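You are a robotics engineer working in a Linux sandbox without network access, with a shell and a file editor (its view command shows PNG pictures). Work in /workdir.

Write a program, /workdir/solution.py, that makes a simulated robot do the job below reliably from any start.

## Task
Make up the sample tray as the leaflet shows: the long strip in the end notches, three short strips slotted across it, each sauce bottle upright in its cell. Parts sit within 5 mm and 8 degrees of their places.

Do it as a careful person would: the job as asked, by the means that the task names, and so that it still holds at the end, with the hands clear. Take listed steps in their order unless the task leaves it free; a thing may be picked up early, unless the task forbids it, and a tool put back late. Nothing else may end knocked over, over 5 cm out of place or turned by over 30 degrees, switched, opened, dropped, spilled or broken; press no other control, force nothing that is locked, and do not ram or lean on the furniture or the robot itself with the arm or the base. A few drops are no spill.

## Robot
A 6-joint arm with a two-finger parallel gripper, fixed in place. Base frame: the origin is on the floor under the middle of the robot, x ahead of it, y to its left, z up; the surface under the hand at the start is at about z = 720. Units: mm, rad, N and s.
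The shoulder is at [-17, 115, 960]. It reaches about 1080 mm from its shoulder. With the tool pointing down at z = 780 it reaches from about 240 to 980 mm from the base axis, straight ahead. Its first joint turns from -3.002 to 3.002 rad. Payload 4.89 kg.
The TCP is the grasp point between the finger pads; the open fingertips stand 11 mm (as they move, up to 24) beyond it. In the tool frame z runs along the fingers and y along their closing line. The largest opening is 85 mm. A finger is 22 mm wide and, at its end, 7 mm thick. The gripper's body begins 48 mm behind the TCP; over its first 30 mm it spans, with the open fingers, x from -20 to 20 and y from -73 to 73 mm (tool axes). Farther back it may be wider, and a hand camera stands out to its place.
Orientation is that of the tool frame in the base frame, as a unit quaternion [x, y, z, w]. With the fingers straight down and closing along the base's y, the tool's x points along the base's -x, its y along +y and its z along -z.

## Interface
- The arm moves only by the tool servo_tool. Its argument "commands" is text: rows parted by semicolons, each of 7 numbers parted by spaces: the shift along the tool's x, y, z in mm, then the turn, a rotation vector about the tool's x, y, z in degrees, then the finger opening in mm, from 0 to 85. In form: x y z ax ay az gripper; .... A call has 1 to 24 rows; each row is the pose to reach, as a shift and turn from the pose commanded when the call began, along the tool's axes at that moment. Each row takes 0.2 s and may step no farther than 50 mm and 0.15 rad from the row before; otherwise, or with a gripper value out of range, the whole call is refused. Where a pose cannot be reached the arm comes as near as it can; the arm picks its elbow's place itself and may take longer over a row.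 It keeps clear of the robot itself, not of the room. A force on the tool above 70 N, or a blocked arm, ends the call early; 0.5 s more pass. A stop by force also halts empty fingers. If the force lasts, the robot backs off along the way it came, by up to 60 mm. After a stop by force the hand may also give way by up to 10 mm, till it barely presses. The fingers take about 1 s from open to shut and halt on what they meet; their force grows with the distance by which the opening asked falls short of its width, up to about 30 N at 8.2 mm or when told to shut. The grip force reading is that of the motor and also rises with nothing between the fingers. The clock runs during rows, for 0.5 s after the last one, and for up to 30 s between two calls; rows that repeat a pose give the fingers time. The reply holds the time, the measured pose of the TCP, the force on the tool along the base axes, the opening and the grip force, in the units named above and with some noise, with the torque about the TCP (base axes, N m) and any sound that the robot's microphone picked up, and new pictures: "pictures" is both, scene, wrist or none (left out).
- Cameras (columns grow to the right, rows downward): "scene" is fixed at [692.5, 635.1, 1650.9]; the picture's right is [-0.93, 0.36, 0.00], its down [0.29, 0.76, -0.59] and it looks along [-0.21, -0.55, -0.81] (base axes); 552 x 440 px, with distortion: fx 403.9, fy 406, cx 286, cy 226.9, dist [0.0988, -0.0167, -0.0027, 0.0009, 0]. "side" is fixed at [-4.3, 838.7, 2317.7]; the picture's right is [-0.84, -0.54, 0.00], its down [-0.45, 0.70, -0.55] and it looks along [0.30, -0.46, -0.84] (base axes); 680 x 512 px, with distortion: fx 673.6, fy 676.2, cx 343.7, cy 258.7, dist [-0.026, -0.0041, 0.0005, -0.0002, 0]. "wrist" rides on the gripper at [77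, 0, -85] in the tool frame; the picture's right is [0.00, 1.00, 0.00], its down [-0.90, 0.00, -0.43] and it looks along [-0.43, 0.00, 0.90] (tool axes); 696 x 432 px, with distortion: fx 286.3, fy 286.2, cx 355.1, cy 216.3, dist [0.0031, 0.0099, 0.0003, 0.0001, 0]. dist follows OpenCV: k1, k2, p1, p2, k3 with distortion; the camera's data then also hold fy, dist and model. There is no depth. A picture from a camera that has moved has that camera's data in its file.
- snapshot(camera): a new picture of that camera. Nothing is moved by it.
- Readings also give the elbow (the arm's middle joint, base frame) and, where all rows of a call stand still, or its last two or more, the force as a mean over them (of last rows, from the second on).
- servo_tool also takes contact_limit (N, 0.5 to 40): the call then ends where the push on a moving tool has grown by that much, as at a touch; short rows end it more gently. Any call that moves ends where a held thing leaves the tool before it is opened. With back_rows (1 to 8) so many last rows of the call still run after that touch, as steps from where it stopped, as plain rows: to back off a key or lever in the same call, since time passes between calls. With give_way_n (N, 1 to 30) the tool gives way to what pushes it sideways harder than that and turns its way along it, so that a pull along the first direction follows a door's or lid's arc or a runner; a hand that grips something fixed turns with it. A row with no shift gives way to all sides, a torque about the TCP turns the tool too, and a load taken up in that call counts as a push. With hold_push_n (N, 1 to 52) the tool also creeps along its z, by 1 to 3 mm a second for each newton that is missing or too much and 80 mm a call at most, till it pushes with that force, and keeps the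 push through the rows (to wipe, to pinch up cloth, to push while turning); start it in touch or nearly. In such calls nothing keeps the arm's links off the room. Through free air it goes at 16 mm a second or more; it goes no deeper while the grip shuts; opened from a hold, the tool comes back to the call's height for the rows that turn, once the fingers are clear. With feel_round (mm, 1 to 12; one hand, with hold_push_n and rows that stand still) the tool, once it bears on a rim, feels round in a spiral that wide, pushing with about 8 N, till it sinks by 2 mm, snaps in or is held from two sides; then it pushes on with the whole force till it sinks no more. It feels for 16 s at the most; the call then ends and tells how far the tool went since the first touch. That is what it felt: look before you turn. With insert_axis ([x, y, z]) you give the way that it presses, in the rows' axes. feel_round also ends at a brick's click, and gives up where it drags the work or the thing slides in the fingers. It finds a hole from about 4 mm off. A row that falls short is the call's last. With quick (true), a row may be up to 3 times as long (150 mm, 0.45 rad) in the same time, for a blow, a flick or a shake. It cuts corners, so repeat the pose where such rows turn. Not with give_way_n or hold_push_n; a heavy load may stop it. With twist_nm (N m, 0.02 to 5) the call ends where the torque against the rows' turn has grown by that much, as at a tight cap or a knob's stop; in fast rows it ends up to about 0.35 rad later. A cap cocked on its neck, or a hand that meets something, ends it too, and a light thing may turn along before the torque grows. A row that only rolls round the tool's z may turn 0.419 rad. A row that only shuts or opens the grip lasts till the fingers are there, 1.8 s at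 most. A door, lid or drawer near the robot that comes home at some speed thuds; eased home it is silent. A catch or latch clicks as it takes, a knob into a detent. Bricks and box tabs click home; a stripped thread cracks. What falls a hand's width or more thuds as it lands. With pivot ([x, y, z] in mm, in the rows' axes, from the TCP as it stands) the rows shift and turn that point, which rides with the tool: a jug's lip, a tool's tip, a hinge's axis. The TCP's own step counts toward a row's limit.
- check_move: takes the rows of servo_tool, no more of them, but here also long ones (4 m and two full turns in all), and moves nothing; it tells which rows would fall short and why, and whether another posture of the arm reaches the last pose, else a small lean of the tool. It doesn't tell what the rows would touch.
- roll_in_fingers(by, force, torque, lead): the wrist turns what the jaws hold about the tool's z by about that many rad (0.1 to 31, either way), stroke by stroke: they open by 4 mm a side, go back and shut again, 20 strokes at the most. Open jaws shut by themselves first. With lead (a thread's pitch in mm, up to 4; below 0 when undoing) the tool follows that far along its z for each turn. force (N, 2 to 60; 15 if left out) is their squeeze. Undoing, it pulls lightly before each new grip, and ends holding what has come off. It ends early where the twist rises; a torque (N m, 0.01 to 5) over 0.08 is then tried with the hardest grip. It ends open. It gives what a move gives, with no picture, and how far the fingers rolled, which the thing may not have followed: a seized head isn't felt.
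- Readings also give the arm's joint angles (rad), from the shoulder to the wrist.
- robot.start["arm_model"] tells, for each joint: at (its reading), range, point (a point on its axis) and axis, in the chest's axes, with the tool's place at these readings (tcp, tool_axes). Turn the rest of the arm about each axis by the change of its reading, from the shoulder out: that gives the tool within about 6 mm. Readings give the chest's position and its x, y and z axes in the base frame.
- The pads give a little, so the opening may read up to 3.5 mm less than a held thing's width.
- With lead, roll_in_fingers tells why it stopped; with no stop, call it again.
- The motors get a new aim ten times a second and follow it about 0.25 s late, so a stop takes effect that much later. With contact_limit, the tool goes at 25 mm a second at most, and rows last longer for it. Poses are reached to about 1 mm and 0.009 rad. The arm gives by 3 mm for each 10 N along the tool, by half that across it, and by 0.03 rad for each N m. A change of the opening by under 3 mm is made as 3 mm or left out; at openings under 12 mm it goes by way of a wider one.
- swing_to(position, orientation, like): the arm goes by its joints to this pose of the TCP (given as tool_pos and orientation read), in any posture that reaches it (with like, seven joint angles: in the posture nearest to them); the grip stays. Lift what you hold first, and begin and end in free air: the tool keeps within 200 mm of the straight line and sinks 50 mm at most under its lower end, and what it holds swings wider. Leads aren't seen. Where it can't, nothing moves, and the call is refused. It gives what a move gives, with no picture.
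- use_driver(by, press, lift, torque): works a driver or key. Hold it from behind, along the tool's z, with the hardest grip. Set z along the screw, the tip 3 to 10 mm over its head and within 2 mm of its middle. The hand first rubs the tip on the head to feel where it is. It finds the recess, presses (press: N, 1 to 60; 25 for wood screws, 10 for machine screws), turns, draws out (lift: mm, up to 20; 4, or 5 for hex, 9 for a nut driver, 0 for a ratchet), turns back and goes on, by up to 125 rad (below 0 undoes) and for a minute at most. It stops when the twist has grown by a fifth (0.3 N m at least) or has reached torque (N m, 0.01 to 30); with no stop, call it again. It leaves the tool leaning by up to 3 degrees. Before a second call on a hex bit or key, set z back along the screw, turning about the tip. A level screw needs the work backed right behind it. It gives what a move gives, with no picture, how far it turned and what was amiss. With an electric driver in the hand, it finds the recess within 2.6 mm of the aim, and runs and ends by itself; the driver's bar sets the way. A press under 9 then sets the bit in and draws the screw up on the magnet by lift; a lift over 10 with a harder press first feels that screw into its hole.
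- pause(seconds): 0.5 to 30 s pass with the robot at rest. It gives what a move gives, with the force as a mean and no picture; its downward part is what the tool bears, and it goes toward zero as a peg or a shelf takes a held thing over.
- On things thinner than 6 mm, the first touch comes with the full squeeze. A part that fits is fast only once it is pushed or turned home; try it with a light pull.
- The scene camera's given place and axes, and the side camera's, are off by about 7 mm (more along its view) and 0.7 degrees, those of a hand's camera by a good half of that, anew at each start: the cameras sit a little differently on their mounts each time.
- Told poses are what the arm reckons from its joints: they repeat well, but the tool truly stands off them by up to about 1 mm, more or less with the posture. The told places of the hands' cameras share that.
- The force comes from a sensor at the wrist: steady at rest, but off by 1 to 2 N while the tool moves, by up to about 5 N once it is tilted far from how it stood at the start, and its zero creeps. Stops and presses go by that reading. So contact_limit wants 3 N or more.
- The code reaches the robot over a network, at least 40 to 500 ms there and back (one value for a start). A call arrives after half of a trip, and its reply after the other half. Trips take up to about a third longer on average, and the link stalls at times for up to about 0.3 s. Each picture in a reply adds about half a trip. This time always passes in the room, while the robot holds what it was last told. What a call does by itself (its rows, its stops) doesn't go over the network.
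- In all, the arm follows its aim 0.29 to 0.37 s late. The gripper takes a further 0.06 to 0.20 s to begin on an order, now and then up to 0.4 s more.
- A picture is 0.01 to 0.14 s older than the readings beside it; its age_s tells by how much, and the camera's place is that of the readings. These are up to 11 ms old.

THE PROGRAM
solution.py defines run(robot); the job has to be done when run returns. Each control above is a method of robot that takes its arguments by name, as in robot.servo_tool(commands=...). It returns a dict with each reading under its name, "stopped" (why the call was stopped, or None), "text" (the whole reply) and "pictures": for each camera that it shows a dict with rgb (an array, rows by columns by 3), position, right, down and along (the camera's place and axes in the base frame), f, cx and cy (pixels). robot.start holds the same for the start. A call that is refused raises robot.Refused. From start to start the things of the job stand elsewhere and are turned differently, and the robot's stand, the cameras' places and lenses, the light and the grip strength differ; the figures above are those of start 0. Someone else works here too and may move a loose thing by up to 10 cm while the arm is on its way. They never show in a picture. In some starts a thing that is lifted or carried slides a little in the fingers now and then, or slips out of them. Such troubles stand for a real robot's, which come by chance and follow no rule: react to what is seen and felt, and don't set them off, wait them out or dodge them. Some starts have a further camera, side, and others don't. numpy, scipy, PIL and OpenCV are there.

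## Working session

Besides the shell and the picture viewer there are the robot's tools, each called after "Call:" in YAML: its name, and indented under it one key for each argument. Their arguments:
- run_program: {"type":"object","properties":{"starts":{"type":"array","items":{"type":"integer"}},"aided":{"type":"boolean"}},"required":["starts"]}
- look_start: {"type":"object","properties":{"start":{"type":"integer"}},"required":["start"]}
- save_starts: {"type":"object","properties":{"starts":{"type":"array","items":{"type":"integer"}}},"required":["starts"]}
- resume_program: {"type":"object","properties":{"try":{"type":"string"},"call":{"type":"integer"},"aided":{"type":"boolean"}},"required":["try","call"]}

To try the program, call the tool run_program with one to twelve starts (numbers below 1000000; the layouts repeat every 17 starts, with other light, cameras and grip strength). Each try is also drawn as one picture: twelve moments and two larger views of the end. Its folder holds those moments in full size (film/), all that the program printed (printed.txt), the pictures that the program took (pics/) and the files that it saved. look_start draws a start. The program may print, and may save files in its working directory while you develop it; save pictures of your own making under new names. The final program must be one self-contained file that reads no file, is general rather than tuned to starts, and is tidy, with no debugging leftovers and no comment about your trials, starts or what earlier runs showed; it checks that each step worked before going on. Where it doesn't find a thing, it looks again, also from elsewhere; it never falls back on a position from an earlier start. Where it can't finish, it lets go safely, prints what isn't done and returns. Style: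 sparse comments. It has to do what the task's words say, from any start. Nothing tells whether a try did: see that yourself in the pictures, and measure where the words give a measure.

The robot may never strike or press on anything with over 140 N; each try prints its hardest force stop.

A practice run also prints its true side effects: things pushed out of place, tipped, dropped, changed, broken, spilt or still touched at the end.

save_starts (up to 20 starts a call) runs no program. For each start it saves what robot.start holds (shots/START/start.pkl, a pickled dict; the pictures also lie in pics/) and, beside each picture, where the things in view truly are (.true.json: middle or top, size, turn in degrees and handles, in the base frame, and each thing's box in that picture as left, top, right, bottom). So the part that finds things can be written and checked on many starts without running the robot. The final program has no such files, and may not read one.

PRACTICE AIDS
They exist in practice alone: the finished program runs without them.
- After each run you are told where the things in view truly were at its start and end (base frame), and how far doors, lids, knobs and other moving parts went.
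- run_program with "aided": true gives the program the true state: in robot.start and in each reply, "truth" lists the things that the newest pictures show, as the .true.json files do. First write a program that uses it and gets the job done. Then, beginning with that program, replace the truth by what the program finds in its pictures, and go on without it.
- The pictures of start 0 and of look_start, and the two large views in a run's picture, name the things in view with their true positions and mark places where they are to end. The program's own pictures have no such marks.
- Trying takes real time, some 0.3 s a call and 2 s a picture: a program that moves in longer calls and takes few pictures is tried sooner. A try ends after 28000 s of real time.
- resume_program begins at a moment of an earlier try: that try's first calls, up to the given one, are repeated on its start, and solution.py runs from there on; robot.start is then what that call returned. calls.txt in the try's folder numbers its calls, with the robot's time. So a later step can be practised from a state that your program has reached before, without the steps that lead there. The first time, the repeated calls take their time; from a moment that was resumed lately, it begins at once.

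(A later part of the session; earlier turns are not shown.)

Call:
resume_program:
  try: "014_start4"
  call: 97

```text
start 4: the program crashed; ended at 367 s after 1 calls; force stops 0; side effects: none; picture: runs/015_start4/film.png
truly, at the start (base frame, mm): long divider strip middle [665.0, 417.0, 763.0], turned 0.0 degrees; short divider strip middle [635.0, 467.0, 763.0], turned 0.0 degrees; short divider strip middle [635.0, 517.0, 763.0], turned 0.0 degrees; short divider strip middle [635.0, 567.0, 763.0], turned 0.0 degrees; red sauce bottle middle [592.0, 208.0, 794.0], turned 108.0 degrees; yellow sauce bottle middle [555.0, -93.0, 794.0], turned -113.0 degrees; green sauce bottle middle [626.0, -265.0, 782.0], turned -78.0 degrees; white sauce bottle middle [738.0, 5.0, 794.0], turned -46.0 degrees; red sauce bottle middle [685.0, -198.0, 794.0], turned 77.0 degrees; yellow sauce bottle middle [756.0, -96.0, 794.0], turned -175.0 degrees; green sauce bottle middle [625.0, -133.0, 794.0], turned 169.0 degrees; white sauce bottle middle [551.0, 127.0, 794.0], turned 98.0 degrees; bottle work board middle [675.0, 182.0, 733.0], turned -90.0 degrees; white sample tray middle [700.0, 182.0, 753.0], turned -90.0 degrees
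truly, at the end (base frame, mm): long divider strip middle [532.0, 393.0, 733.0], turned -90.0 degrees; short divider strip middle [635.0, 467.0, 763.0], turned 0.0 degrees; short divider strip middle [635.0, 517.0, 763.0], turned 0.0 degrees; short divider strip middle [635.0, 567.0, 763.0], turned 0.0 degrees; red sauce bottle middle [592.0, 208.0, 794.0], turned 108.0 degrees; yellow sauce bottle middle [555.0, -93.0, 794.0], turned -113.0 degrees; green sauce bottle middle [626.0, -265.0, 782.0], turned -78.0 degrees; white sauce bottle middle [738.0, 5.0, 794.0], turned -47.0 degrees; red sauce bottle middle [685.0, -198.0, 794.0], turned 77.0 degrees; yellow sauce bottle middle [756.0, -96.0, 794.0], turned -175.0 degrees; green sauce bottle middle [625.0, -133.0, 794.0], turned 169.0 degrees; white sauce bottle middle [551.0, 127.0, 794.0], turned 98.0 degrees; bottle work board middle [675.0, 182.0, 733.0], turned -90.0 degrees; white sample tray middle [700.0, 182.0, 753.0], turned -90.0 degrees
1.0 [-228.2  191.6   15.8]
Traceback (most recent call last):
  File "solution.py", line 685, in run
    arm.move(P(-205,190,30)); arm.move(P(-205,350,30))
    ~~~~~~~~^^^^^^^^^^^^^^^^
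  File "solution.py", line 642, in move
    raise Setback(stopped or "out of reach")
<run_path>.Setback: out of reach
```

```bash
cd /workdir; sed -i 's/    arm.move(P(-205,190,30)); arm.move(P(-205,350,30))/    arm.shift([0,160,14]); arm.move(P(-205,350,30))/' solution.py
```

```text
(no output)
```

Call:
resume_program:
  try: "014_start4"
  call: 97

```text
start 4: the program ran to its end; ended at 406 s after 26 calls; force stops 0; side effects: none; picture: runs/016_start4/film.png
truly, at the start (base frame, mm): long divider strip middle [665.0, 417.0, 763.0], turned 0.0 degrees; short divider strip middle [635.0, 467.0, 763.0], turned 0.0 degrees; short divider strip middle [635.0, 517.0, 763.0], turned 0.0 degrees; short divider strip middle [635.0, 567.0, 763.0], turned 0.0 degrees; red sauce bottle middle [592.0, 208.0, 794.0], turned 108.0 degrees; yellow sauce bottle middle [555.0, -93.0, 794.0], turned -113.0 degrees; green sauce bottle middle [626.0, -265.0, 782.0], turned -78.0 degrees; white sauce bottle middle [738.0, 5.0, 794.0], turned -46.0 degrees; red sauce bottle middle [685.0, -198.0, 794.0], turned 77.0 degrees; yellow sauce bottle middle [756.0, -96.0, 794.0], turned -175.0 degrees; green sauce bottle middle [625.0, -133.0, 794.0], turned 169.0 degrees; white sauce bottle middle [551.0, 127.0, 794.0], turned 98.0 degrees; bottle work board middle [675.0, 182.0, 733.0], turned -90.0 degrees; white sample tray middle [700.0, 182.0, 753.0], turned -90.0 degrees
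truly, at the end (base frame, mm): long divider strip middle [532.0, 393.0, 733.0], turned -90.0 degrees; short divider strip middle [635.0, 467.0, 763.0], turned 0.0 degrees; short divider strip middle [635.0, 517.0, 763.0], turned 0.0 degrees; short divider strip middle [635.0, 567.0, 763.0], turned 0.0 degrees; red sauce bottle middle [592.0, 208.0, 794.0], turned 108.0 degrees; yellow sauce bottle middle [555.0, -93.0, 794.0], turned -113.0 degrees; green sauce bottle middle [626.0, -265.0, 782.0], turned -78.0 degrees; white sauce bottle middle [738.0, 5.0, 794.0], turned -47.0 degrees; red sauce bottle middle [685.0, -198.0, 794.0], turned 77.0 degrees; yellow sauce bottle middle [756.0, -96.0, 794.0], turned -175.0 degrees; green sauce bottle middle [625.0, -133.0, 794.0], turned 169.0 degrees; white sauce bottle middle [551.0, 127.0, 794.0], turned 98.0 degrees; bottle work board middle [675.0, 182.0, 733.0], turned -90.0 degrees; white sample tray middle [700.0, 182.0, 753.0], turned -90.0 degrees
1.0 [-228.2  191.6   15.8]
-182 [-181.8  350.2  -11.8] 8.1 [5.6, 0.8, 2.3]
-176 [-176.   350.9  -11.6] 8.1 [5.7, 0.8, 2.9]
-172 [-172.6  350.7   -1.1] 8.1 [4.8, 0.9, 3.5]
-168 [-168.   350.4    3.8] 7.8 [4.7, 1.4, 3.8]
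-164 [-164.   350.5    5.2] 7.8 [5.3, 1.9, 4.4]
-160 [-160.   350.1    5.3] 7.8 [5.3, 1.8, 3.4]
-156 [-156.1  350.3    5.4] 7.8 [6.1, 0.1, 4.0]
-152 [-151.9  350.5    5.2] 7.8 [5.9, 1.5, 4.1]
```

```bash
cd /workdir; ls; wc -l src/*.py; cat build.sh; cat ed.py; cat tail.py; cat drop2.py
```

```text
build.sh
cal0.py
calls.py
core.py
dev.py
drop1.py
drop2.py
e1.py
e2.py
ed.py
lg.sh
lg2.sh
lib0.py
lib1.py
m1.py
m2.py
m3.py
p7.py
pics
runs
shots
solution.py
src
src_v13
start0
summ.py
t1.py
t10.py
t11.py
t12.py
t13.py
t14.py
t15.py
t16.py
t17.py
t18.py
t19.py
t2.py
t20.py
t21.py
t3.py
t4.py
t5.py
t6.py
t7.py
t8.py
t9.py
tail.py
vis0.py
x2.npy
   87 src/a_geom.py
  109 src/b_view.py
  369 src/c_shapes.py
  110 src/d_arm.py
  315 src/e_job.py
  351 src/f_work.py
 1341 total
#!/bin/sh
cd /workdir; cat src/*.py > solution.py; for f in "$@"; do cat $f >> solution.py; done; python -c "import ast;ast.parse(open('solution.py').read())"
def sub(f,a,b,n=1):
    f='/workdir/src/'+[x for x in __import__('os').listdir('/workdir/src') if x.startswith(f)][0]
    s=open(f).read(); assert a in s,(f,a); open(f,'w').write(s.replace(a,b,n))


# ================= dev tail
import pickle, time, traceback, functools, inspect as _ins, builtins
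np.set_printoptions(suppress=True, precision=1, linewidth=200)
LOG, REC, STACK, CTX = [], [], [], {}
def say(*a): LOG.append('%3d ' % len(REC) + ' ' * len(STACK) + ' '.join(str(x) for x in a))
def _loc(p):
    b = CTX['job'].board
    return np.asarray(p) if b is None else apply(inverse(b), p)
def _true(th):
    tr = CTX['job'].arm.reply.get('truth') or CTX.get('truth')
    if not tr: return ''
    key = 'tray' if th.shape is TRAY else th.name.split()[0] + (' sauce' if th.is_bottle else ' div')
    m = apply(th.pose, [0, 0, 21]) if th.shape is TRAY else th.middle
    c = [t for t in tr if key in t['name']]
    if not c: return ''
    t = min(c, key=lambda t: np.linalg.norm(np.array(t['centre']) - m))
    return 'err %s tilt %s' % (m - t['centre'], t['tilt'])
def _d(th): return '%s %s top %s s=%.2f %s' % (th.name, _loc(th.middle), (th.top * 100).round().astype(int), th.support, _true(th))
def _wrap(cls, name, after=None):
    f = getattr(cls, name)
    @functools.wraps(f)
    def g(self, *a, **k):
        if not after: say(name, *[_d(x) if isinstance(x, Thing) and x not in PLACES else x.name if isinstance(x, Thing) else '' for x in a])
        STACK.append(name)
        try: r = f(self, *a, **k)
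        finally: STACK.pop()
        if after: after(self, r, *a)
        return r
    setattr(cls, name, g)
for n in 'get_bearings survey take insert set_down press_home confirm stand_up review lay_out slide'.split():
    if hasattr(Job, n): _wrap(Job, n)
_wrap(Job, 'inspect', lambda s, r, t: say('inspected', _d(t)))
_wrap(Job, 'find_parts', lambda s, r, *a: ([say('part', _d(t)) for t in s.loose], say('others', [_loc(t.pose[:3, 3]).round().tolist() for t in s.others])))
_wrap(Job, 'fit_tray', lambda s, r, v, T, *a: say('tray', len(v), _loc(r[0][:3, 3]), 'yaw %.2f d %.1f s=%.2f' % (heading((inverse(s.board) @ r[0])[:3, 0]), apart(r[0], T), r[1]), _true(Thing(TRAY, r[0]))))
_wrap(Job, 'measure', lambda s, r, p, *a: say('measured', _d(r), 'off', s.tray[:3, :3].T @ (r.middle - p.moved(s.tray).middle)))
class Proxy:
    def __init__(s, r): s.r = r; s.start = r.start; s.Refused = r.Refused; s.keep(r.start, {})
    def keep(s, o, k):
        q = dict(o)
        if q.get('truth'): CTX['truth'] = q['truth']
        q['pictures'] = {n: dict(p, rgb=cv2.imencode('.png', p['rgb'])[1]) for n, p in (o.get('pictures') or {}).items()}
        REC.append(('/'.join(STACK), k, q))
        if o.get('stopped') or 'out of reach' in o.get('text', ''): say('stop', (o['stopped'] or o['text'][:200])[:70], 'tcp', _loc(o['tool_pos']), 'F', o['force'], 'gap', o['finger_gap'])
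        return o
    def __getattr__(s, n): return lambda **k: s.keep(getattr(s.r, n)(**k), k)
_init = Job.__init__
def _new(self, robot): CTX['job'] = self; _init(self, robot)
Job.__init__ = _new
_run = run
def print(*a):
    say('PRINT', *a); CTX['n'] = CTX.get('n', 0) + 1
    if CTX['n'] < 6 or 'again' not in a[0]: builtins.print(a[0][:90])
def run(robot):
    t0 = time.process_time()
    try: _run(Proxy(robot))
    except Exception: say(traceback.format_exc()); builtins.print(traceback.format_exc()[-600:])
    finally:
        j = CTX['job']; say('cpu %.0f t %.0f' % (time.process_time() - t0, j.arm.reply['t']))
        open('log.txt', 'w').write('\n'.join(LOG) + '\n')
        pickle.dump(dict(rec=REC, seat=j.arm.camera.seat, wood=j.arm.camera.wood, board=j.board, tray=j.tray), open('rec.pkl', 'wb'))
_wrap(Job, 'examine', lambda s, r, t, *a: say('examined', _d(t)))
_wrap(Job, 'strips_in', lambda s, r, *a: say('strips_in', len(a[0]), len(a[2]), ' | '.join(_d(t) for t in r[:2])))

P_STRIP, P_BOTTLE, MOST, STOP_AFTER = 0.6, 0.0, 3, 4
_servo_state = dict(n=0, armed=False)
def _servo(self, **k):
    job = CTX['job']; arm = job.arm; st = _servo_state
    rng = st.setdefault('rng', np.random.default_rng(int(np.sum(self.start['pictures']['wrist']['rgb'][::7, ::7]))))
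    rows = [r.split() for r in k['commands'].split(';')]
    way = np.array(rows[-1][:3], float) @ arm.aim[:3, :3].T
    if arm.held and STACK[-1:] == ['insert'] and np.hypot(*way[:2]) > 60 and st['n'] < MOST and rng.random() < (P_BOTTLE if arm.held.is_bottle else P_STRIP):
        st['n'] += 1
        at = int(rng.integers(0, len(rows)))
        rows = rows[:at + 3]
        for r in rows[at:]: r[6] = '40' if arm.held.is_bottle else '16'
        self.r.servo_tool(commands='; '.join(' '.join(r) for r in rows))
        o = dict(self.r.servo_tool(commands='0 0 0 0 0 0 0', pictures='scene')); o['stopped'] = 'forced drop'
        key = 'sauce' if arm.held.is_bottle else 'div'
        known = [t.middle for t in job.loose + job.in_tray()]
        say('FORCED', [(t['name'][:6], _loc(t['centre']).round().tolist(), t['yaw'], t['tilt']) for t in o.get('truth') or [] if key in t['name'] and all(np.linalg.norm(c - t['centre']) > 8 for c in known)])
        return self.keep(o, k)
    return self.keep(self.r.servo_tool(**k), k)
Proxy.servo_tool = _servo
_advance = Job.advance
class Done(Exception): pass
def _adv(self, places):
    if len(self.filled) >= STOP_AFTER: raise Done()
    return _advance(self, places)
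Job.advance = _adv
_run0 = _run
def _run(robot):
    try: _run0(robot)
    except Done: print('done early')
```

```bash
cd /workdir; cat src/a_geom.py src/b_view.py
```

```text
"""Make up the sample tray: the long strip, three short strips, then eight sauce bottles."""
from contextlib import suppress
from functools import cache, cached_property
from itertools import product

import cv2
import numpy as np
from scipy.fft import fft2, ifft2, next_fast_len
from scipy.ndimage import gaussian_filter1d
from scipy.spatial.transform import Rotation

X, Y, UP = np.eye(3)
DOWN = np.diag([-1.0, 1.0, -1.0])

BOARD_SIZE, BOARD_THICK = (300, 840), 12
TRAY_SIZE, TRAY_HIGH, TRAY_FLOOR = (97, 191), 42, 4
STRIP_HIGH, STRIP_THICK, PITCH = 58, 3, 47
BODY_R, CAP_R, BOTTLE_HIGH = 20.3, 12.8, 124
# The leaflet's rows, back row first, each from left to right.
ROWS = (("red", "yellow", "green", "white"), ("white", "green", "yellow", "red"))


# ---------------------------------------------------------------- geometry

def turn(axis, degrees):
    return Rotation.from_rotvec(np.asarray(axis, float) * np.radians(degrees)).as_matrix()


def pose(p=(0, 0, 0), R=np.eye(3)):
    T = np.eye(4)
    T[:3, :3], T[:3, 3] = R, p
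    return T


def twist(x):
    """A pose from three shifts (mm) and a rotation vector (degrees)."""
    return pose(x[:3], cv2.Rodrigues(np.radians(x[3:6]))[0])


def inverse(T):
    return pose(-T[:3, :3].T @ T[:3, 3], T[:3, :3].T)


def apply(T, points):
    return np.asarray(points, float) @ T[:3, :3].T + T[:3, 3]


def shifted(T, by):
    return pose(T[:3, 3] + by, T[:3, :3])


def unit(v):
    return v / np.maximum(np.linalg.norm(v, axis=-1, keepdims=True), 1e-9)


def apart(A, B):
    return np.linalg.norm(A[:3, 3] - B[:3, 3])


def angle(a, b):
    return np.degrees(np.arccos(np.clip(unit(a) @ unit(b), -1, 1)))


def swing(a, b):
    """The least rotation that takes the direction a to b."""
    return turn(unit(np.cross(a, b)), angle(a, b))


def heading(v):
    return np.degrees(np.arctan2(v[1], v[0]))


def ramp(v, zero, one):
    return np.clip((v - zero) / (one - zero), 0, 1)


def rectangle(wide, long):
    return np.array([[-1, -1], [1, -1], [1, 1], [-1, 1]]) * [wide / 2, long / 2]


def corners(xs, ys, zs):
    return np.array([[x, y, z] for x in xs for y in ys for z in zs], float)


def tip_length(gap):
    """How far the fingertips stand beyond the TCP."""
    return 24 - 13 * (min(max(gap, 0), 85) / 85) ** 2.2


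# ---------------------------------------------------------------- pictures

def steepness(image):
    return cv2.GaussianBlur(np.hypot(cv2.Sobel(image, -1, 1, 0), cv2.Sobel(image, -1, 0, 1)) / 8, (0, 0), 1.2)


class Camera:
    """What is learnt about the wrist camera: its true seat, and how it shows the board's wood."""

    def __init__(self):
        self.seat = np.eye(4)
        self.wood = np.array([5.1, 0.14, 0.3])


class View:
    def __init__(self, picture, camera, tool=None, gap=0, held=None):
        self.rgb = picture["rgb"].astype(np.float32)
        axes = np.array([picture["right"], picture["down"], picture["along"]], float).T
        self.told = pose(picture["position"], Rotation.from_matrix(axes).as_matrix())
        self.focal = np.array([picture["f"], picture.get("fy", picture["f"])])
        self.centre = np.array([picture["cx"], picture["cy"]])
        self.dist = picture.get("dist", np.zeros(5))
        self.camera, self.tool, self.gap, self.held = camera, tool, gap, held
        self.likeness = {}
        self.depth = np.full(self.rgb.shape[:2], 1e4, np.float32)

    @property
    def pose(self):
        return self.told @ self.camera.seat

    def project(self, points, where=None):
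        q = apply(inverse(self.pose if where is None else where), points)
        x, y = np.moveaxis(q[..., :2] / np.maximum(q[..., 2:], 1e-3), -1, 0)
        k1, k2, p1, p2, k3 = self.dist
        r = np.minimum(x * x + y * y, 2.5)
        g = 1 + r * (k1 + r * (k2 + r * k3))
        bent = [x * g + 2 * p1 * x * y + p2 * (r + 2 * x * x), y * g + p1 * (r + 2 * y * y) + 2 * p2 * x * y]
        return np.clip(np.stack(bent, -1) * self.focal + self.centre, -3000, 3000)

    @staticmethod
    def sample(image, pixels):
        pixels = np.asarray(pixels, np.float32)
        rows = pixels.reshape(-1, pixels.shape[-2], 2)
        return cv2.remap(image, rows, None, cv2.INTER_LINEAR).reshape(pixels.shape[:-1] + image.shape[2:])

    @cached_property
    def clear(self):
        """1 where the picture is not covered by the hand."""
        mask = np.ones(self.rgb.shape[:2], np.uint8)
        if self.tool is not None:
            g, tip = self.gap / 2, tip_length(self.gap)
            pad = corners((-11, 11), (g, g + 8), (tip - 38, tip))
            finger = corners((-14, 14), (g + 1, g + 16), (tip - 50, tip - 22))
            knuckle = np.vstack([corners((-14, 14), (g + 2, g + 26), (tip - 52, tip - 42)),
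                                 corners((-17, 17), (10, 66), (-62,))])
            palm = corners((-20, 20), (0, 40), (-62, -56))
            for part in (pad, finger, knuckle, palm):
                for side in (1, -1):
                    pixels = self.project(apply(self.tool, part * [1, side, 1])).astype(np.int32)
                    cv2.fillConvexPoly(mask, cv2.convexHull(pixels), 0)
        mask[[0, -1]] = mask[:, [0, -1]] = 0
        return cv2.erode(mask, np.ones((7, 7), np.uint8)).astype(np.float32)

    def cover(self, points):
        """Notes that known things have their surfaces at these points."""
        depth = np.full_like(self.depth, 1e4)
        u, v = np.clip(self.project(points).round().astype(int), 0, np.array(depth.shape[::-1]) - 1).T
        np.minimum.at(depth, (v, u), np.linalg.norm(points - self.pose[:3, 3], axis=1))
        self.depth = cv2.erode(depth, np.ones((7, 7), np.uint8))

    def sees(self, points, pixels):
        in_front = np.linalg.norm(points - self.pose[:3, 3], axis=-1) < self.sample(self.depth, pixels) + 9
        return self.sample(self.clear, pixels) * in_front

    @cached_property
    def tones(self):
        """Logarithms of brightness, red over green, and green over blue."""
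        r, g, b = cv2.split(np.log(cv2.GaussianBlur(self.rgb, (0, 0), 0.7) + 8))
        return np.dstack([(r + g + b) / 3, r - g, g - b])

    @cached_property
    def grain(self):
        """The structure tensor (xx, xy, yy) of the tones, scaled to nearly 1 on edges and 0 on plain faces."""
        crisp = self.tones - 0.8 * cv2.GaussianBlur(self.tones, (0, 0), 4)
        dx, dy = (cv2.Sobel(crisp, -1, *order) / 8 for order in ((1, 0), (0, 1)))
        tensor = np.dstack([(dx * dx).sum(2), (dx * dy).sum(2), (dy * dy).sum(2)])
        return cv2.GaussianBlur(tensor / (tensor[..., :1] + tensor[..., 2:] + 0.016 ** 2), (0, 0), 1.5)

    def like(self, stuff):
        """How much each pixel looks like that stuff, from 0 to 1."""
        if stuff not in self.likeness:
            light, red, yellow = cv2.split((self.tones - self.camera.wood).astype(np.float32))
            warm = red + yellow
            brown = ramp(warm, -0.22, -0.1) * ramp(abs(red), 0.4, 0.25) * ramp(yellow, 0.55, 0.4)
            grey = ramp(warm, -0.06, -0.24) * ramp(red, -0.4, -0.28)
            self.likeness[stuff] = {
                "wood": lambda: brown * ramp(light, -0.7, -0.3),
                "card": lambda: brown * ramp(light, -0.15, -0.4),
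                "brown": lambda: brown,
                "cut": lambda: ramp(steepness(light), 0.015, 0.06) * cv2.dilate(self.like("card"), None),
                "tray": lambda: np.maximum(grey, ramp(light, -0.6, -0.9)),
                "white": lambda: grey * ramp(light, -0.7, -0.45),
                "red": lambda: ramp(red, 0.3, 0.55),
                "green": lambda: ramp(red, -0.27, -0.47),
                "yellow": lambda: ramp(yellow, 0.35, 0.6) * ramp(abs(red), 0.4, 0.25),
            }[stuff]()
        return self.likeness[stuff]
```

```bash
cd /workdir; cat src/c_shapes.py src/d_arm.py
```

```text
# ---------------------------------------------------------------- shapes

class Prism:
    """A polygon in x and y, drawn out along z."""

    def __init__(self, polygon, low, high, stuff, tones, step):
        self.polygon, self.low, self.high = np.array(polygon, float), low, high
        self.stuff, self.tones = stuff, np.array(tones)
        points, tangents = [], []
        for a, b in zip(self.polygon, np.roll(self.polygon, -1, 0)):
            n = int(np.linalg.norm(b - a) / step + 0.3)
            points += [a + (b - a) * (k + 0.5) / n for k in range(n)]
            tangents += [unit(b - a)] * n
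        self.points, self.tangents = (np.pad(v, ((0, 0), (0, 1))) for v in (points, tangents))

    def outline(self, eye):
        """Points on the silhouette seen from eye, and its outward normals there."""
        out = np.cross(self.tangents, UP)
        side_seen = ((eye - self.points) * out).sum(1) > 0
        points, normals = [], []
        for z, sign in ((self.low, -1), (self.high, 1)):
            on = side_seen != ((eye[2] - z) * sign > 0)
            p = self.points[on] + z * UP
            n = unit(np.cross(p - eye, self.tangents[on]))
            points.append(p)
            normals.append(n * np.sign((n * (out[on] + sign * UP)).sum(1))[:, None])
        return np.vstack(points), np.vstack(normals)

    def distance(self, points):
        x, y = abs(self.polygon).max(0)
        q = abs(points - (self.low + self.high) / 2 * UP) - [x, y, (self.high - self.low) / 2]
        return np.linalg.norm(np.maximum(q, 0), axis=-1) + np.minimum(q.max(-1), 0)


class Tray(Prism):
    def distance(self, points):
        hollow = np.minimum((self.polygon.max(0) - 2 - abs(points[..., :2])).min(-1), points[..., 2] - TRAY_FLOOR)
        return np.maximum(super().distance(points), hollow)


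class Bottle:
    """The origin is the middle of its foot, and z runs to the nozzle."""
    PARTS = (((17.3, 0), (BODY_R, 4), (BODY_R, 74), (11, 85)), ((CAP_R, 86), (CAP_R, 100)), ((6, 100), (1.9, BOTTLE_HIGH)))
    RADII, HEIGHTS = np.vstack(PARTS).T
    SIDE = np.c_[np.r_[HEIGHTS, HEIGHTS[::-1]] - BOTTLE_HIGH / 2, np.r_[RADII, -RADII[::-1]]]
    tones = np.array([0.7, 1, 1])

    def __init__(self, colour):
        self.stuff = colour

    def outline(self, eye):
        points, normals = [], []
        bearing, away = np.arctan2(eye[1], eye[0]), max(np.hypot(*eye[:2]), 1e-6)

        def radial(phi):
            return np.stack([np.cos(phi), np.sin(phi), 0 * phi], -1)

        for part in map(np.array, self.PARTS):
            faces = np.vstack([[0, -1], unit(np.diff(part, axis=0))[:, ::-1] * [1, -1], [0, 1]])
            for a, b, (nr, nz) in zip(part, part[1:], faces[1:]):
                n = int(np.linalg.norm(b - a) / 4)
                r, z = (a + (b - a) * (np.arange(n)[:, None] + 0.5) / n).T
                c = (nr * r + nz * (z - eye[2])) / (nr * away)
                r, z, c = r[abs(c) < 1], z[abs(c) < 1], c[abs(c) < 1]
                for sign in (1, -1):
                    out = radial(bearing + sign * np.arccos(c))
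                    points.append(out * r[:, None] + z[:, None] * UP)
                    normals.append(out * nr + nz * UP)
            for (r, z), below, above in zip(part, faces, faces[1:]):
                out = radial(np.linspace(0, 2 * np.pi, int(r * 1.5) + 6, endpoint=False))
                p = out * r + z * UP
                n1, n2 = (out * nr + nz * UP for nr, nz in (below, above))
                on = ((eye - p) * n1).sum(1) * ((eye - p) * n2).sum(1) < 0
                n = unit(np.cross(p - eye, np.cross(UP, out)))
                points.append(p[on])
                normals.append((n * np.sign((n * (n1 + n2)).sum(1))[:, None])[on])
        points, normals = np.vstack(points), np.vstack(normals)
        rays = (points + 2 * normals)[:, None] + np.arange(-120, 121, 4)[:, None] * unit(points - eye)[:, None]
        free = (self.distance(rays) > 0).all(1)
        return points[free], normals[free]

    def distance(self, points):
        z = points[..., 2]
        side = np.hypot(points[..., 0], points[..., 1]) - np.interp(z, self.HEIGHTS, self.RADII)
        end = np.maximum(-z, z - BOTTLE_HIGH)
        return np.where(end > 0, np.hypot(end, np.maximum(side, 0)), side)


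def strip_shape(half_outline):
    """The origin is the strip's middle; x runs along it and y to its top edge."""
    half = np.array(half_outline, float) - [0, STRIP_HIGH / 2]
    shape = Prism(np.vstack([half, half[::-1] * [-1, 1]]), -STRIP_THICK / 2, STRIP_THICK / 2, "card", (1, 0.7, 0.7), 4)
    shape.length = 2 * half[:, 0].max()
    x, y, _ = shape.points.T
    sides = np.array([x < 9 - shape.length / 2, x > shape.length / 2 - 9, y < -28.9, y > 28.9])
    sides = np.vstack([sides, ~sides.any(0)])
    shape.sides = sides / sides.sum(1)[:, None]
    face = corners(np.linspace(-1, 1, int(shape.length / 10)) * (shape.length / 2 - 12), np.linspace(-20, 20, 4), [0])
    shape.face = face[np.linalg.norm(face[:, None] - shape.points, axis=2).min(1) > 6]
    return shape


BOARD = Prism(rectangle(*BOARD_SIZE), -BOARD_THICK, 0, "wood", (1, 1, 1), 15)
TRAY = Tray(rectangle(*TRAY_SIZE), 0, TRAY_HIGH, "tray", (0, 2.5, 2.5), 5)
LONG = strip_shape([(91.5, 0), (91.5, 20), (99.5, 20), (99.5, 58), (49, 58), (49, 29), (45, 29), (45, 58), (2, 58), (2, 29)])
SHORT = strip_shape([(2, 29), (2, 0), (44.5, 0), (44.5, 58)])
BOTTLES = {colour: Bottle(colour) for colour in ROWS[0]}
ON_EDGE, ON_SIDE = turn(X, 90), turn(Y, 90)


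@cache
def skin(shape):
    points = np.mgrid[-100:101:4, -100:101:4, 0:125:4].reshape(3, -1).T
    return points[abs(shape.distance(points)) <= 2]


class Thing:
    def __init__(self, shape, T, support=1.0):
        self.shape, self.pose, self.support = shape, T, support

    @property
    def is_bottle(self):
        return isinstance(self.shape, Bottle)

    @property
    def name(self):
        return f"{self.shape.stuff} bottle" if self.is_bottle else "long strip" if self.shape is LONG else "short strip"

    @property
    def top(self):
        return self.pose[:3, 2 if self.is_bottle else 1]

    @property
    def upright(self):
        return self.top[2] > 0.97

    @property
    def middle(self):
        return apply(self.pose, self.is_bottle * BOTTLE_HIGH / 2 * UP)

    def moved(self, T):
        return Thing(self.shape, T @ self.pose, self.support)

    def distance(self, points):
        return self.shape.distance(apply(inverse(self.pose), points))

    def skin(self):
        return apply(self.pose, skin(self.shape))

    def spheres(self):
        if self.is_bottle:
            heights = np.array([20, 34, 48, 62, 92, 108, 122])
            return np.c_[apply(self.pose, np.outer(heights, UP)), np.interp(heights, Bottle.HEIGHTS, Bottle.RADII)]
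        half = self.shape.length / 2 - 1
        points = corners(np.linspace(-half, half, int(half / 7)), np.linspace(-28, 28, 5), [0])
        return np.c_[apply(self.pose, points), np.ones(len(points))]

    def overlaps(self, other):
        if self.is_bottle or other.is_bottle:
            bottle, rest = (self, other) if self.is_bottle else (other, self)
            spheres = bottle.spheres()
            return (rest.distance(spheres[:, :3]) - spheres[:, 3]).min() < -9
        return np.mean(other.distance(self.spheres()[:, :3]) < 6) > 0.3


# ---------------------------------------------------------------- finding things

def in_sight(points, eye, things):
    rays = points[:, None] + np.arange(3, 170, 3)[:, None] * unit(eye - points)[:, None]
    free = np.ones(len(points), bool)
    for thing in things:
        free &= (thing.distance(rays) > 0.6).all(1)
    return free


def edges(view, shape, T, reach, among=()):
    """Looks for the shape's outline within reach (mm) of where the pose T puts it."""
    eye = view.pose[:3, 3]
    points, normals = shape.outline(apply(inverse(T), eye))
    points, normals = apply(T, points), normals @ T[:3, :3].T
    seen = view.sample(view.clear, view.project(np.vstack([points, eye])))[:-1] > 0.9
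    if view.held and view.held.shape is not shape:
        among = [*among, view.held]
    seen[seen] = in_sight((points + 1.5 * normals)[seen], eye, among) & in_sight((points - normals)[seen], eye, among)
    points, normals = points[seen], normals[seen]
    if not len(points):
        return points, normals, *np.zeros((3, 0))
    at = view.project(points)
    pixel = 1 / np.linalg.norm(view.project(points + normals) - at, axis=1)
    span = np.maximum(reach / pixel, 2)
    steps = np.arange(-np.ceil(span.max()) - 4, np.ceil(span.max()) + 4.1, 0.5)
    across = unit(view.project(points + normals) - at)
    line = at[:, None] + steps[:, None] * across[:, None]
    along = across[:, None, ::-1] * [1, -1]
    rgb = np.mean([view.sample(view.rgb, line + k * along) for k in (-1.5, -0.5, 0.5, 1.5)], 0)
    change = gaussian_filter1d(rgb, 2, axis=1, order=1) @ [[1 / 3, 1, 0], [1 / 3, -1, 1], [1 / 3, 0, -1]]
    slope = 2 * np.linalg.norm(change * shape.tones, axis=2)
    like = view.sample(view.like(shape.stuff), line)
    score = np.sqrt(slope / (rgb.mean(2) + 20)) * (0.15 + np.roll(like, 4, 1)) * (1 - 0.7 * np.roll(like, -5, 1))
    score *= (slope >= np.roll(slope, 1, 1)) & (slope >= np.roll(slope, -1, 1)) & (abs(steps) <= span[:, None])
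    score *= view.sample(view.clear, line) * (1 - 0.4 * (steps / span[:, None]) ** 2)
    i, k = np.arange(len(points)), np.clip(score.argmax(1), 1, len(steps) - 2)
    a, b, c = slope[i, k - 1], slope[i, k], slope[i, k + 1]
    offset = steps[k] + 0.25 * np.clip((a - c) / np.minimum(a - 2 * b + c, -1e-9), -1, 1)
    return points, normals, offset * pixel, pixel, ramp(score[i, k], 0.05, 0.15)


def fit(views, shape, T, freedom, reaches=(8, 4, 2, 1.5), among=(), about=None, calibrate=False):
    """Moves the pose T till the outline lies on the pictures' edges.

    freedom says how far it may shift (mm) and turn (degrees) in the frame about (else on the base's axes).
    Returns the pose and the share of the visible outline that the pictures bear out.
    """
    about = pose(T[:3, 3]) if about is None else about
    axes = about[:3, :3]
    camera = views[0].camera
    prior = 1 / np.r_[np.maximum(freedom, 1e-4), (4, 4, 4, 0.4, 0.4, 0.4) if calibrate else [1e-4] * 6, 0.5] ** 2
    x = np.zeros(13)
    support = 0
    for reach in reaches:
        rows, found = [], [edges(view, shape, T, reach, among) for view in views]
        for view, (p, n, _, pixel, _) in zip(views, found):
            V = view.pose
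            rows.append(np.c_[n @ axes, np.radians(np.cross(p - about[:3, 3], n)) @ axes,
                              -n @ V[:3, :3], -np.radians(np.cross(p - V[:3, 3], n)) @ V[:3, :3], pixel])
        J = np.vstack(rows)
        offset, pixel, strength = (np.concatenate([f[k] for f in found]) for k in (2, 3, 4))
        if strength.sum() < 8:
            return T, 0
        noise, step = 0.5 * pixel + 0.2, np.r_[np.zeros(12), x[12]]
        x[12] = 0
        for slack in (1, 1, 0.5, 0.5, 0.25, 0.25, 0.15, 0.15):
            miss = offset - J @ step
            weight = strength / noise ** 2 / (1 + (miss / np.maximum(slack * reach, 1.5 * noise)) ** 2) ** 2
            step = np.linalg.solve(J.T * weight @ J + np.diag(prior), J.T * weight @ offset - prior * x)
        x += step
        T = about @ twist(step) @ inverse(about) @ T
        about = about @ pose(step[:3])
        if calibrate:
            camera.seat = camera.seat @ twist(step[6:])
        support = np.sum(strength * (abs(offset - J @ step) < 2 * noise)) / max(len(offset), 20)
    return T, support


def search(views, stuff, frame, area, slices, yaws=(0,), count=1, cell=2.5, rim=6, spacing=(22, 22)):
    """Where in the frame's area the pictures agree on a body of that stuff with these level slices."""
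    xs, ys = (np.arange(low, high, cell) for low, high in area)
    grid = np.stack(np.meshgrid(xs, ys, [0]), -1)[:, :, 0]
    maps = []
    for z, _ in slices:
        total, seen = 0, 0
        for view in views:
            pixels = view.project(apply(frame, grid + z * UP))
            clear = view.sample(view.clear, pixels)
            total, seen = total + clear * view.sample(view.like(stuff), pixels), seen + clear
        maps.append((total / np.maximum(seen, 1)) ** 2)
    scores = np.zeros((len(yaws), len(ys), len(xs)), np.float32)
    for score, yaw in zip(scores, yaws):
        for image, (_, polygon) in zip(maps, slices):
            half = int((np.linalg.norm(polygon, axis=1).max() + rim) / cell) + 2
            inside = np.zeros((2 * half + 1,) * 2, np.uint8)
            cv2.fillPoly(inside, [np.round((polygon @ turn(UP, yaw)[:2, :2].T / cell + half) * 16).astype(np.int32)], 1, shift=4)
            out = cv2.distanceTransform(1 - inside, cv2.DIST_L2, 3) * cell
            ring = (out > cell) & (out <= rim + cell)
            kernel = inside / inside.sum() - ring / ring.sum()
            score += cv2.filter2D(image, -1, kernel.astype(np.float32), borderType=cv2.BORDER_CONSTANT) / len(slices)
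    best = scores.max(0)
    results = []
    for _ in range(count):
        j, i = np.unravel_index(best.argmax(), best.shape)
        if best[j, i] < 0.15:
            break
        yaw = yaws[scores[:, j, i].argmax()]
        results.append((frame @ pose((xs[i], ys[j], 0), turn(UP, yaw)), best[j, i]))
        best[(abs((grid - grid[j, i]) @ turn(UP, yaw))[..., :2] < spacing).all(2)] = 0
    return results


def search_planes(views, shape, planes, area, cell=2.5):
    """Poses in these planes at which the strip's outline meets edges in the pictures, the best first."""
    pad = int(shape.length / 2 / cell) + 4
    xs, ys = (low + cell * (np.arange(next_fast_len(int((high - low) / cell) + 2 * pad)) - pad) for low, high in area)
    grid = np.stack(np.meshgrid(xs, ys, [0]), -1)[:, :, 0]
    inside = ((grid[..., :2] >= np.min(area, 1)) & (grid[..., :2] <= np.max(area, 1))).all(2)
    yaws = np.arange(0, 360, 5 if shape is LONG else 10)
    kernels = np.zeros((2, len(yaws), len(ys), len(xs)), np.complex64)
    for k, yaw in enumerate(yaws):
        R = turn(UP, yaw)
        directions = (shape.tangents @ R.T @ [1, 1j, 0]) ** 2
        for kernel, points, values in ((kernels[0, k], shape.points, -directions.conj()), (kernels[1, k], shape.face, 0.5)):
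            i, j, _ = np.round(-points @ R.T / cell).astype(int).T
            np.add.at(kernel, (j, i), values / len(points))
    kernels = fft2(kernels)
    results = []
    for plane in planes:
        lines, plain, seen, points = 0, 0, 0, apply(plane, grid)
        for view in views:
            pixels = view.project(points)
            weight = view.sees(points, pixels) * facing(view.pose[:3, 3] - points, plane[:3, 2])
            (uy, vy), (ux, vx) = (np.moveaxis(np.gradient(pixels, axis=a), -1, 0) for a in (0, 1))
            xx, xy, yy = np.moveaxis(view.sample(view.grain, pixels), -1, 0)
            u, v = ux + 1j * uy, vx + 1j * vy
            trace = xx * abs(u) ** 2 + 2 * xy * (u * v.conj()).real + yy * abs(v) ** 2
            lines += weight * (xx + yy) * (xx * u * u + 2 * xy * u * v + yy * v * v) / (trace + 1e-9)
            plain += weight * (view.sample(view.like("brown"), pixels) - 1 - xx - yy)
            seen += weight
        maps = fft2((np.array([lines, plain]) / np.maximum(seen, 0.5)).astype(np.complex64))
        scores = ifft2(maps[0] * kernels[0] + maps[1] * kernels[1]).real
        best = np.where(inside, scores.max(0), -1)
        for _ in range(6):
            j, i = np.unravel_index(best.argmax(), best.shape)
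            if best[j, i] > 0:
                results.append((plane @ pose(grid[j, i], turn(UP, yaws[scores[:, j, i].argmax()])), best[j, i]))
            best[np.linalg.norm(grid - grid[j, i], axis=2) < 40] = -1
    return [T for T, _ in sorted(results, key=lambda r: -r[1])]


def facing(sight, normal):
    """How much a look along sight tells about a flat face."""
    return np.minimum(abs((sight * normal).sum(-1)) * 450 / (sight ** 2).sum(-1), 1) ** 3


def match(views, shape, poses):
    """How well the pictures show the strip at each pose: an edge along every side, and a plain brown face."""
    n = len(shape.points)
    points = np.vstack([shape.points, shape.points + shape.tangents, shape.face]) @ poses[:, :3, :3].transpose(0, 2, 1) + poses[:, None, :3, 3]
    total, seen = 0, 0
    for view in views:
        pixels = view.project(points)
        dx, dy = np.moveaxis(unit(pixels[:, n:2 * n] - pixels[:, :n]), -1, 0)
        pixels = pixels[:, n:]
        xx, xy, yy = np.moveaxis(view.sample(view.grain, pixels), -1, 0)
        lines = (xx - yy)[:, :n] * (dy * dy - dx * dx) - 4 * xy[:, :n] * dx * dy
        plain = (view.sample(view.like("brown"), pixels) - 1 - xx - yy)[:, n:]
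        weight = view.sees(points[:, n:], pixels) * facing(view.pose[:3, 3] - poses[:, :3, 3], poses[:, :3, 2])[:, None]
        total, seen = total + weight * np.c_[lines, plain], seen + weight
    values = total / np.maximum(seen, 0.5)
    sides = (values + 0.1 * ramp(seen, 0.5, 0))[:, :n] @ shape.sides.T
    return 0.65 * sides.mean(1) + 0.35 * sides.min(1) + 0.5 * values[:, n:].mean(1)


def climb(views, shape, T, spread, rounds=12):
    """Improves a strip's pose by random steps in its own frame. Returns the pose and its match."""
    chance, spread = np.random.default_rng(0), np.array(spread, float)
    for _ in range(rounds):
        steps = chance.normal(size=(60, 6)) * spread
        best = steps[np.argsort(-match(views, shape, np.array([T @ twist(step) for step in steps])))[:8]]
        T, spread = T @ twist(best.mean(0)), 0.5 * spread + 0.4 * best.std(0)
    return T, match(views, shape, T[None])[0]


def tumbled(views, shape, middle, count=5):
    """Poses of a bottle near that point, lying any way, at which its colour fills its outline."""
    chance = np.random.default_rng(0)
    axes = unit(chance.normal(size=(6000, 3)))
    feet = middle + chance.uniform(-35, 35, axes.shape) - BOTTLE_HIGH / 2 * axes
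    heights = np.array([8, 25, 42, 59, 74, 93, 108])[:, None]
    spine, score = feet[:, None] + heights * axes[:, None], 0
    for view in views:
        side = unit(np.cross(spine - view.pose[:3, 3], axes[:, None])) * np.interp(heights, Bottle.HEIGHTS, Bottle.RADII)
        for out, weight in ((0, 0.4), (0.7, 0.3), (-0.7, 0.3), (1.5, -0.25), (-1.5, -0.25)):
            score += weight * view.sample(view.like(shape.stuff), view.project(spine + out * side)).mean(1)
    return [pose(feet[k], swing(UP, axes[k])) for k in np.argsort(-score)[:count]]


def circle(r):
    return r * np.array([[np.cos(a), np.sin(a)] for a in np.arange(0, 6.2, 0.39)])


# ---------------------------------------------------------------- the arm

class Setback(Exception):
    """A step did not work; the job looks again and retries."""


def hand_spheres(gap):
    """The hand and its camera as spheres (x, y, z, radius) in the tool frame."""
    g, tip = gap / 2, tip_length(gap)
    finger = [[x, g + 3.5, tip - z, 3.5] for x in (-8, 0, 8) for z in (3.5, 11, 19, 27, 35)]
    finger += [[x, g + 10, tip - z, 7] for x in (-7, 7) for z in (28, 38, 48)] + [[0, g / 2 + 36, -58, 17]]
    body = [[0, 0, -z, 40] for z in (88, 125, 165, 205)] + [[77, 0, -95, 24], [45, 0, -115, 24]]
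    return np.vstack([finger, np.array(finger) * [1, -1, 1, 1], body])


class Arm:
    def __init__(self, robot):
        self.robot, self.camera, self.opening = robot, Camera(), 85
        self.held = None
        self.read(robot.start)
        self.aim = self.tool
        model = robot.start["arm_model"]
        points, axes = np.array(model["point"]), np.array(model["axis"])
        self.shoulder = points[0] + robot.start["chest position"]
        self.offset = (points[5] - points[0]) @ axes[1]
        self.upper, self.fore = (np.linalg.norm(np.cross(points[b] - points[a], axes[1])) for a, b in ((1, 3), (3, 4)))
        self.most_pitch = np.degrees(model["range"][4][1])
        self.wrist_length = abs((points[6] - points[5]) @ axes[5])
        self.hand_length = abs((model["tcp"] - points[5]) @ axes[6])

    def read(self, reply):
        self.reply, self.gap = reply, reply["finger_gap"]
        self.tool = pose(reply["tool_pos"], Rotation.from_quat(reply["orientation"]).as_matrix())

    def posture(self, T):
        """The middles of the three wrist joints and the last joint's angle, with the tool at T."""
        wrist = T[:3, 3] - self.hand_length * T[:3, 2]
        out = wrist - self.shoulder
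        across = turn(UP, heading(out) - np.degrees(np.arcsin(min(self.offset / np.hypot(*out[:2]), 1)))) @ Y
        back = unit(np.cross(across, T[:3, 2]))
        middle = wrist + self.wrist_length * back
        return np.array([wrist, middle, middle - self.offset * across]), heading(back @ T[:3, :2])

    def reaches(self, T):
        joints, roll = self.posture(T)
        stretch, back, across = joints[2] - self.shoulder, joints[1] - joints[0], unit(joints[1] - joints[2])
        length, out = np.linalg.norm(stretch), np.cross(across, UP)
        if not 260 < length < self.upper + self.fore - 6 or abs(roll) > 165 or abs(across @ T[:3, 2]) > 0.92:
            return False
        bend = np.degrees(np.arccos((self.fore ** 2 + length ** 2 - self.upper ** 2) / (2 * self.fore * length)))
        return angle(stretch, UP) + bend + heading((-back @ out, -back[2])) < self.most_pitch - 3

    def move(self, goal=None, opening=None, step=40, touch=None, look=False):
        """Goes straight to the goal. With touch (N) it ends at a contact and says so."""
        goal = self.aim if goal is None else goal
        self.opening = self.opening if opening is None else opening
        while True:
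            way = inverse(self.aim) @ goal
            way = np.r_[way[:3, 3], Rotation.from_matrix(way[:3, :3]).as_rotvec(degrees=True)]
            count = int(max(np.linalg.norm(way[:3]) / step, np.linalg.norm(way[3:]) / min(7, step / 4))) + 1
            shares = np.arange(1, min(count, 24) + 1) / count
            rows = "; ".join(" ".join(f"{v:.3f}" for v in (*way * share, self.opening)) for share in shares)
            options = {"contact_limit": touch} if touch else {}
            if look and count <= 24:
                options["pictures"] = "wrist"
            self.read(self.robot.servo_tool(commands=rows, **options))
            stopped = self.reply["stopped"] or ""
            if "row's line" in stopped:
                done = apply(inverse(self.aim), self.tool[:3, 3]) @ way[:3] / max(way[:3] @ way[:3], 1e-6)
                self.aim = self.aim @ twist(way * np.clip(done, 0, 1))
                return True
            self.aim = self.aim @ twist(way * shares[-1])
            if stopped or "out of reach" in self.reply["text"]:
                self.aim = self.tool
                raise Setback(stopped or "out of reach")
            if count <= 24:
                return False

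    def shift(self, by, **options):
        return self.move(shifted(self.aim, by), **options)

    def holds(self):
        return self.held is not None and self.gap > (3 if self.held.is_bottle else 1.2)

    def depth(self, T):
        """How far the hand and its load reach below the TCP."""
        spheres = np.vstack([hand_spheres(min(self.gap, 60))] + ([self.held.spheres()] if self.held else []))
        return (spheres[:, 3] - spheres[:, :3] @ T[2, :3]).max()

    def travel(self, goal, height, opening=None, look=False):
        """Goes to the goal, crossing with the hand and its load above that height."""
        step = 28 if self.held else 45
        level = height + max(self.depth(self.aim), self.depth(goal))
        if self.aim[2, 3] < level - 2:
            self.shift((level - self.aim[2, 3]) * UP, step=step)
        over = shifted(goal, max(level - goal[2, 3], 0) * UP)
        if abs(self.posture(over)[1] - self.posture(self.aim)[1]) > 160:
            middle = (over[:3, 3] + self.aim[:3, 3]) / 2
            self.move(pose(middle, turn(UP, heading(middle)) @ DOWN), opening, step)
        if apart(over, goal) > 2:
            self.move(over, opening, step)
        self.move(goal, opening, step, look=look)
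        return self.view() if look else None

    def view(self):
        if "wrist" not in (self.reply.get("pictures") or {}):
            self.move(look=True)
        return View(self.reply["pictures"]["wrist"], self.camera, self.tool, self.gap, self.held and self.held.moved(self.tool))
```

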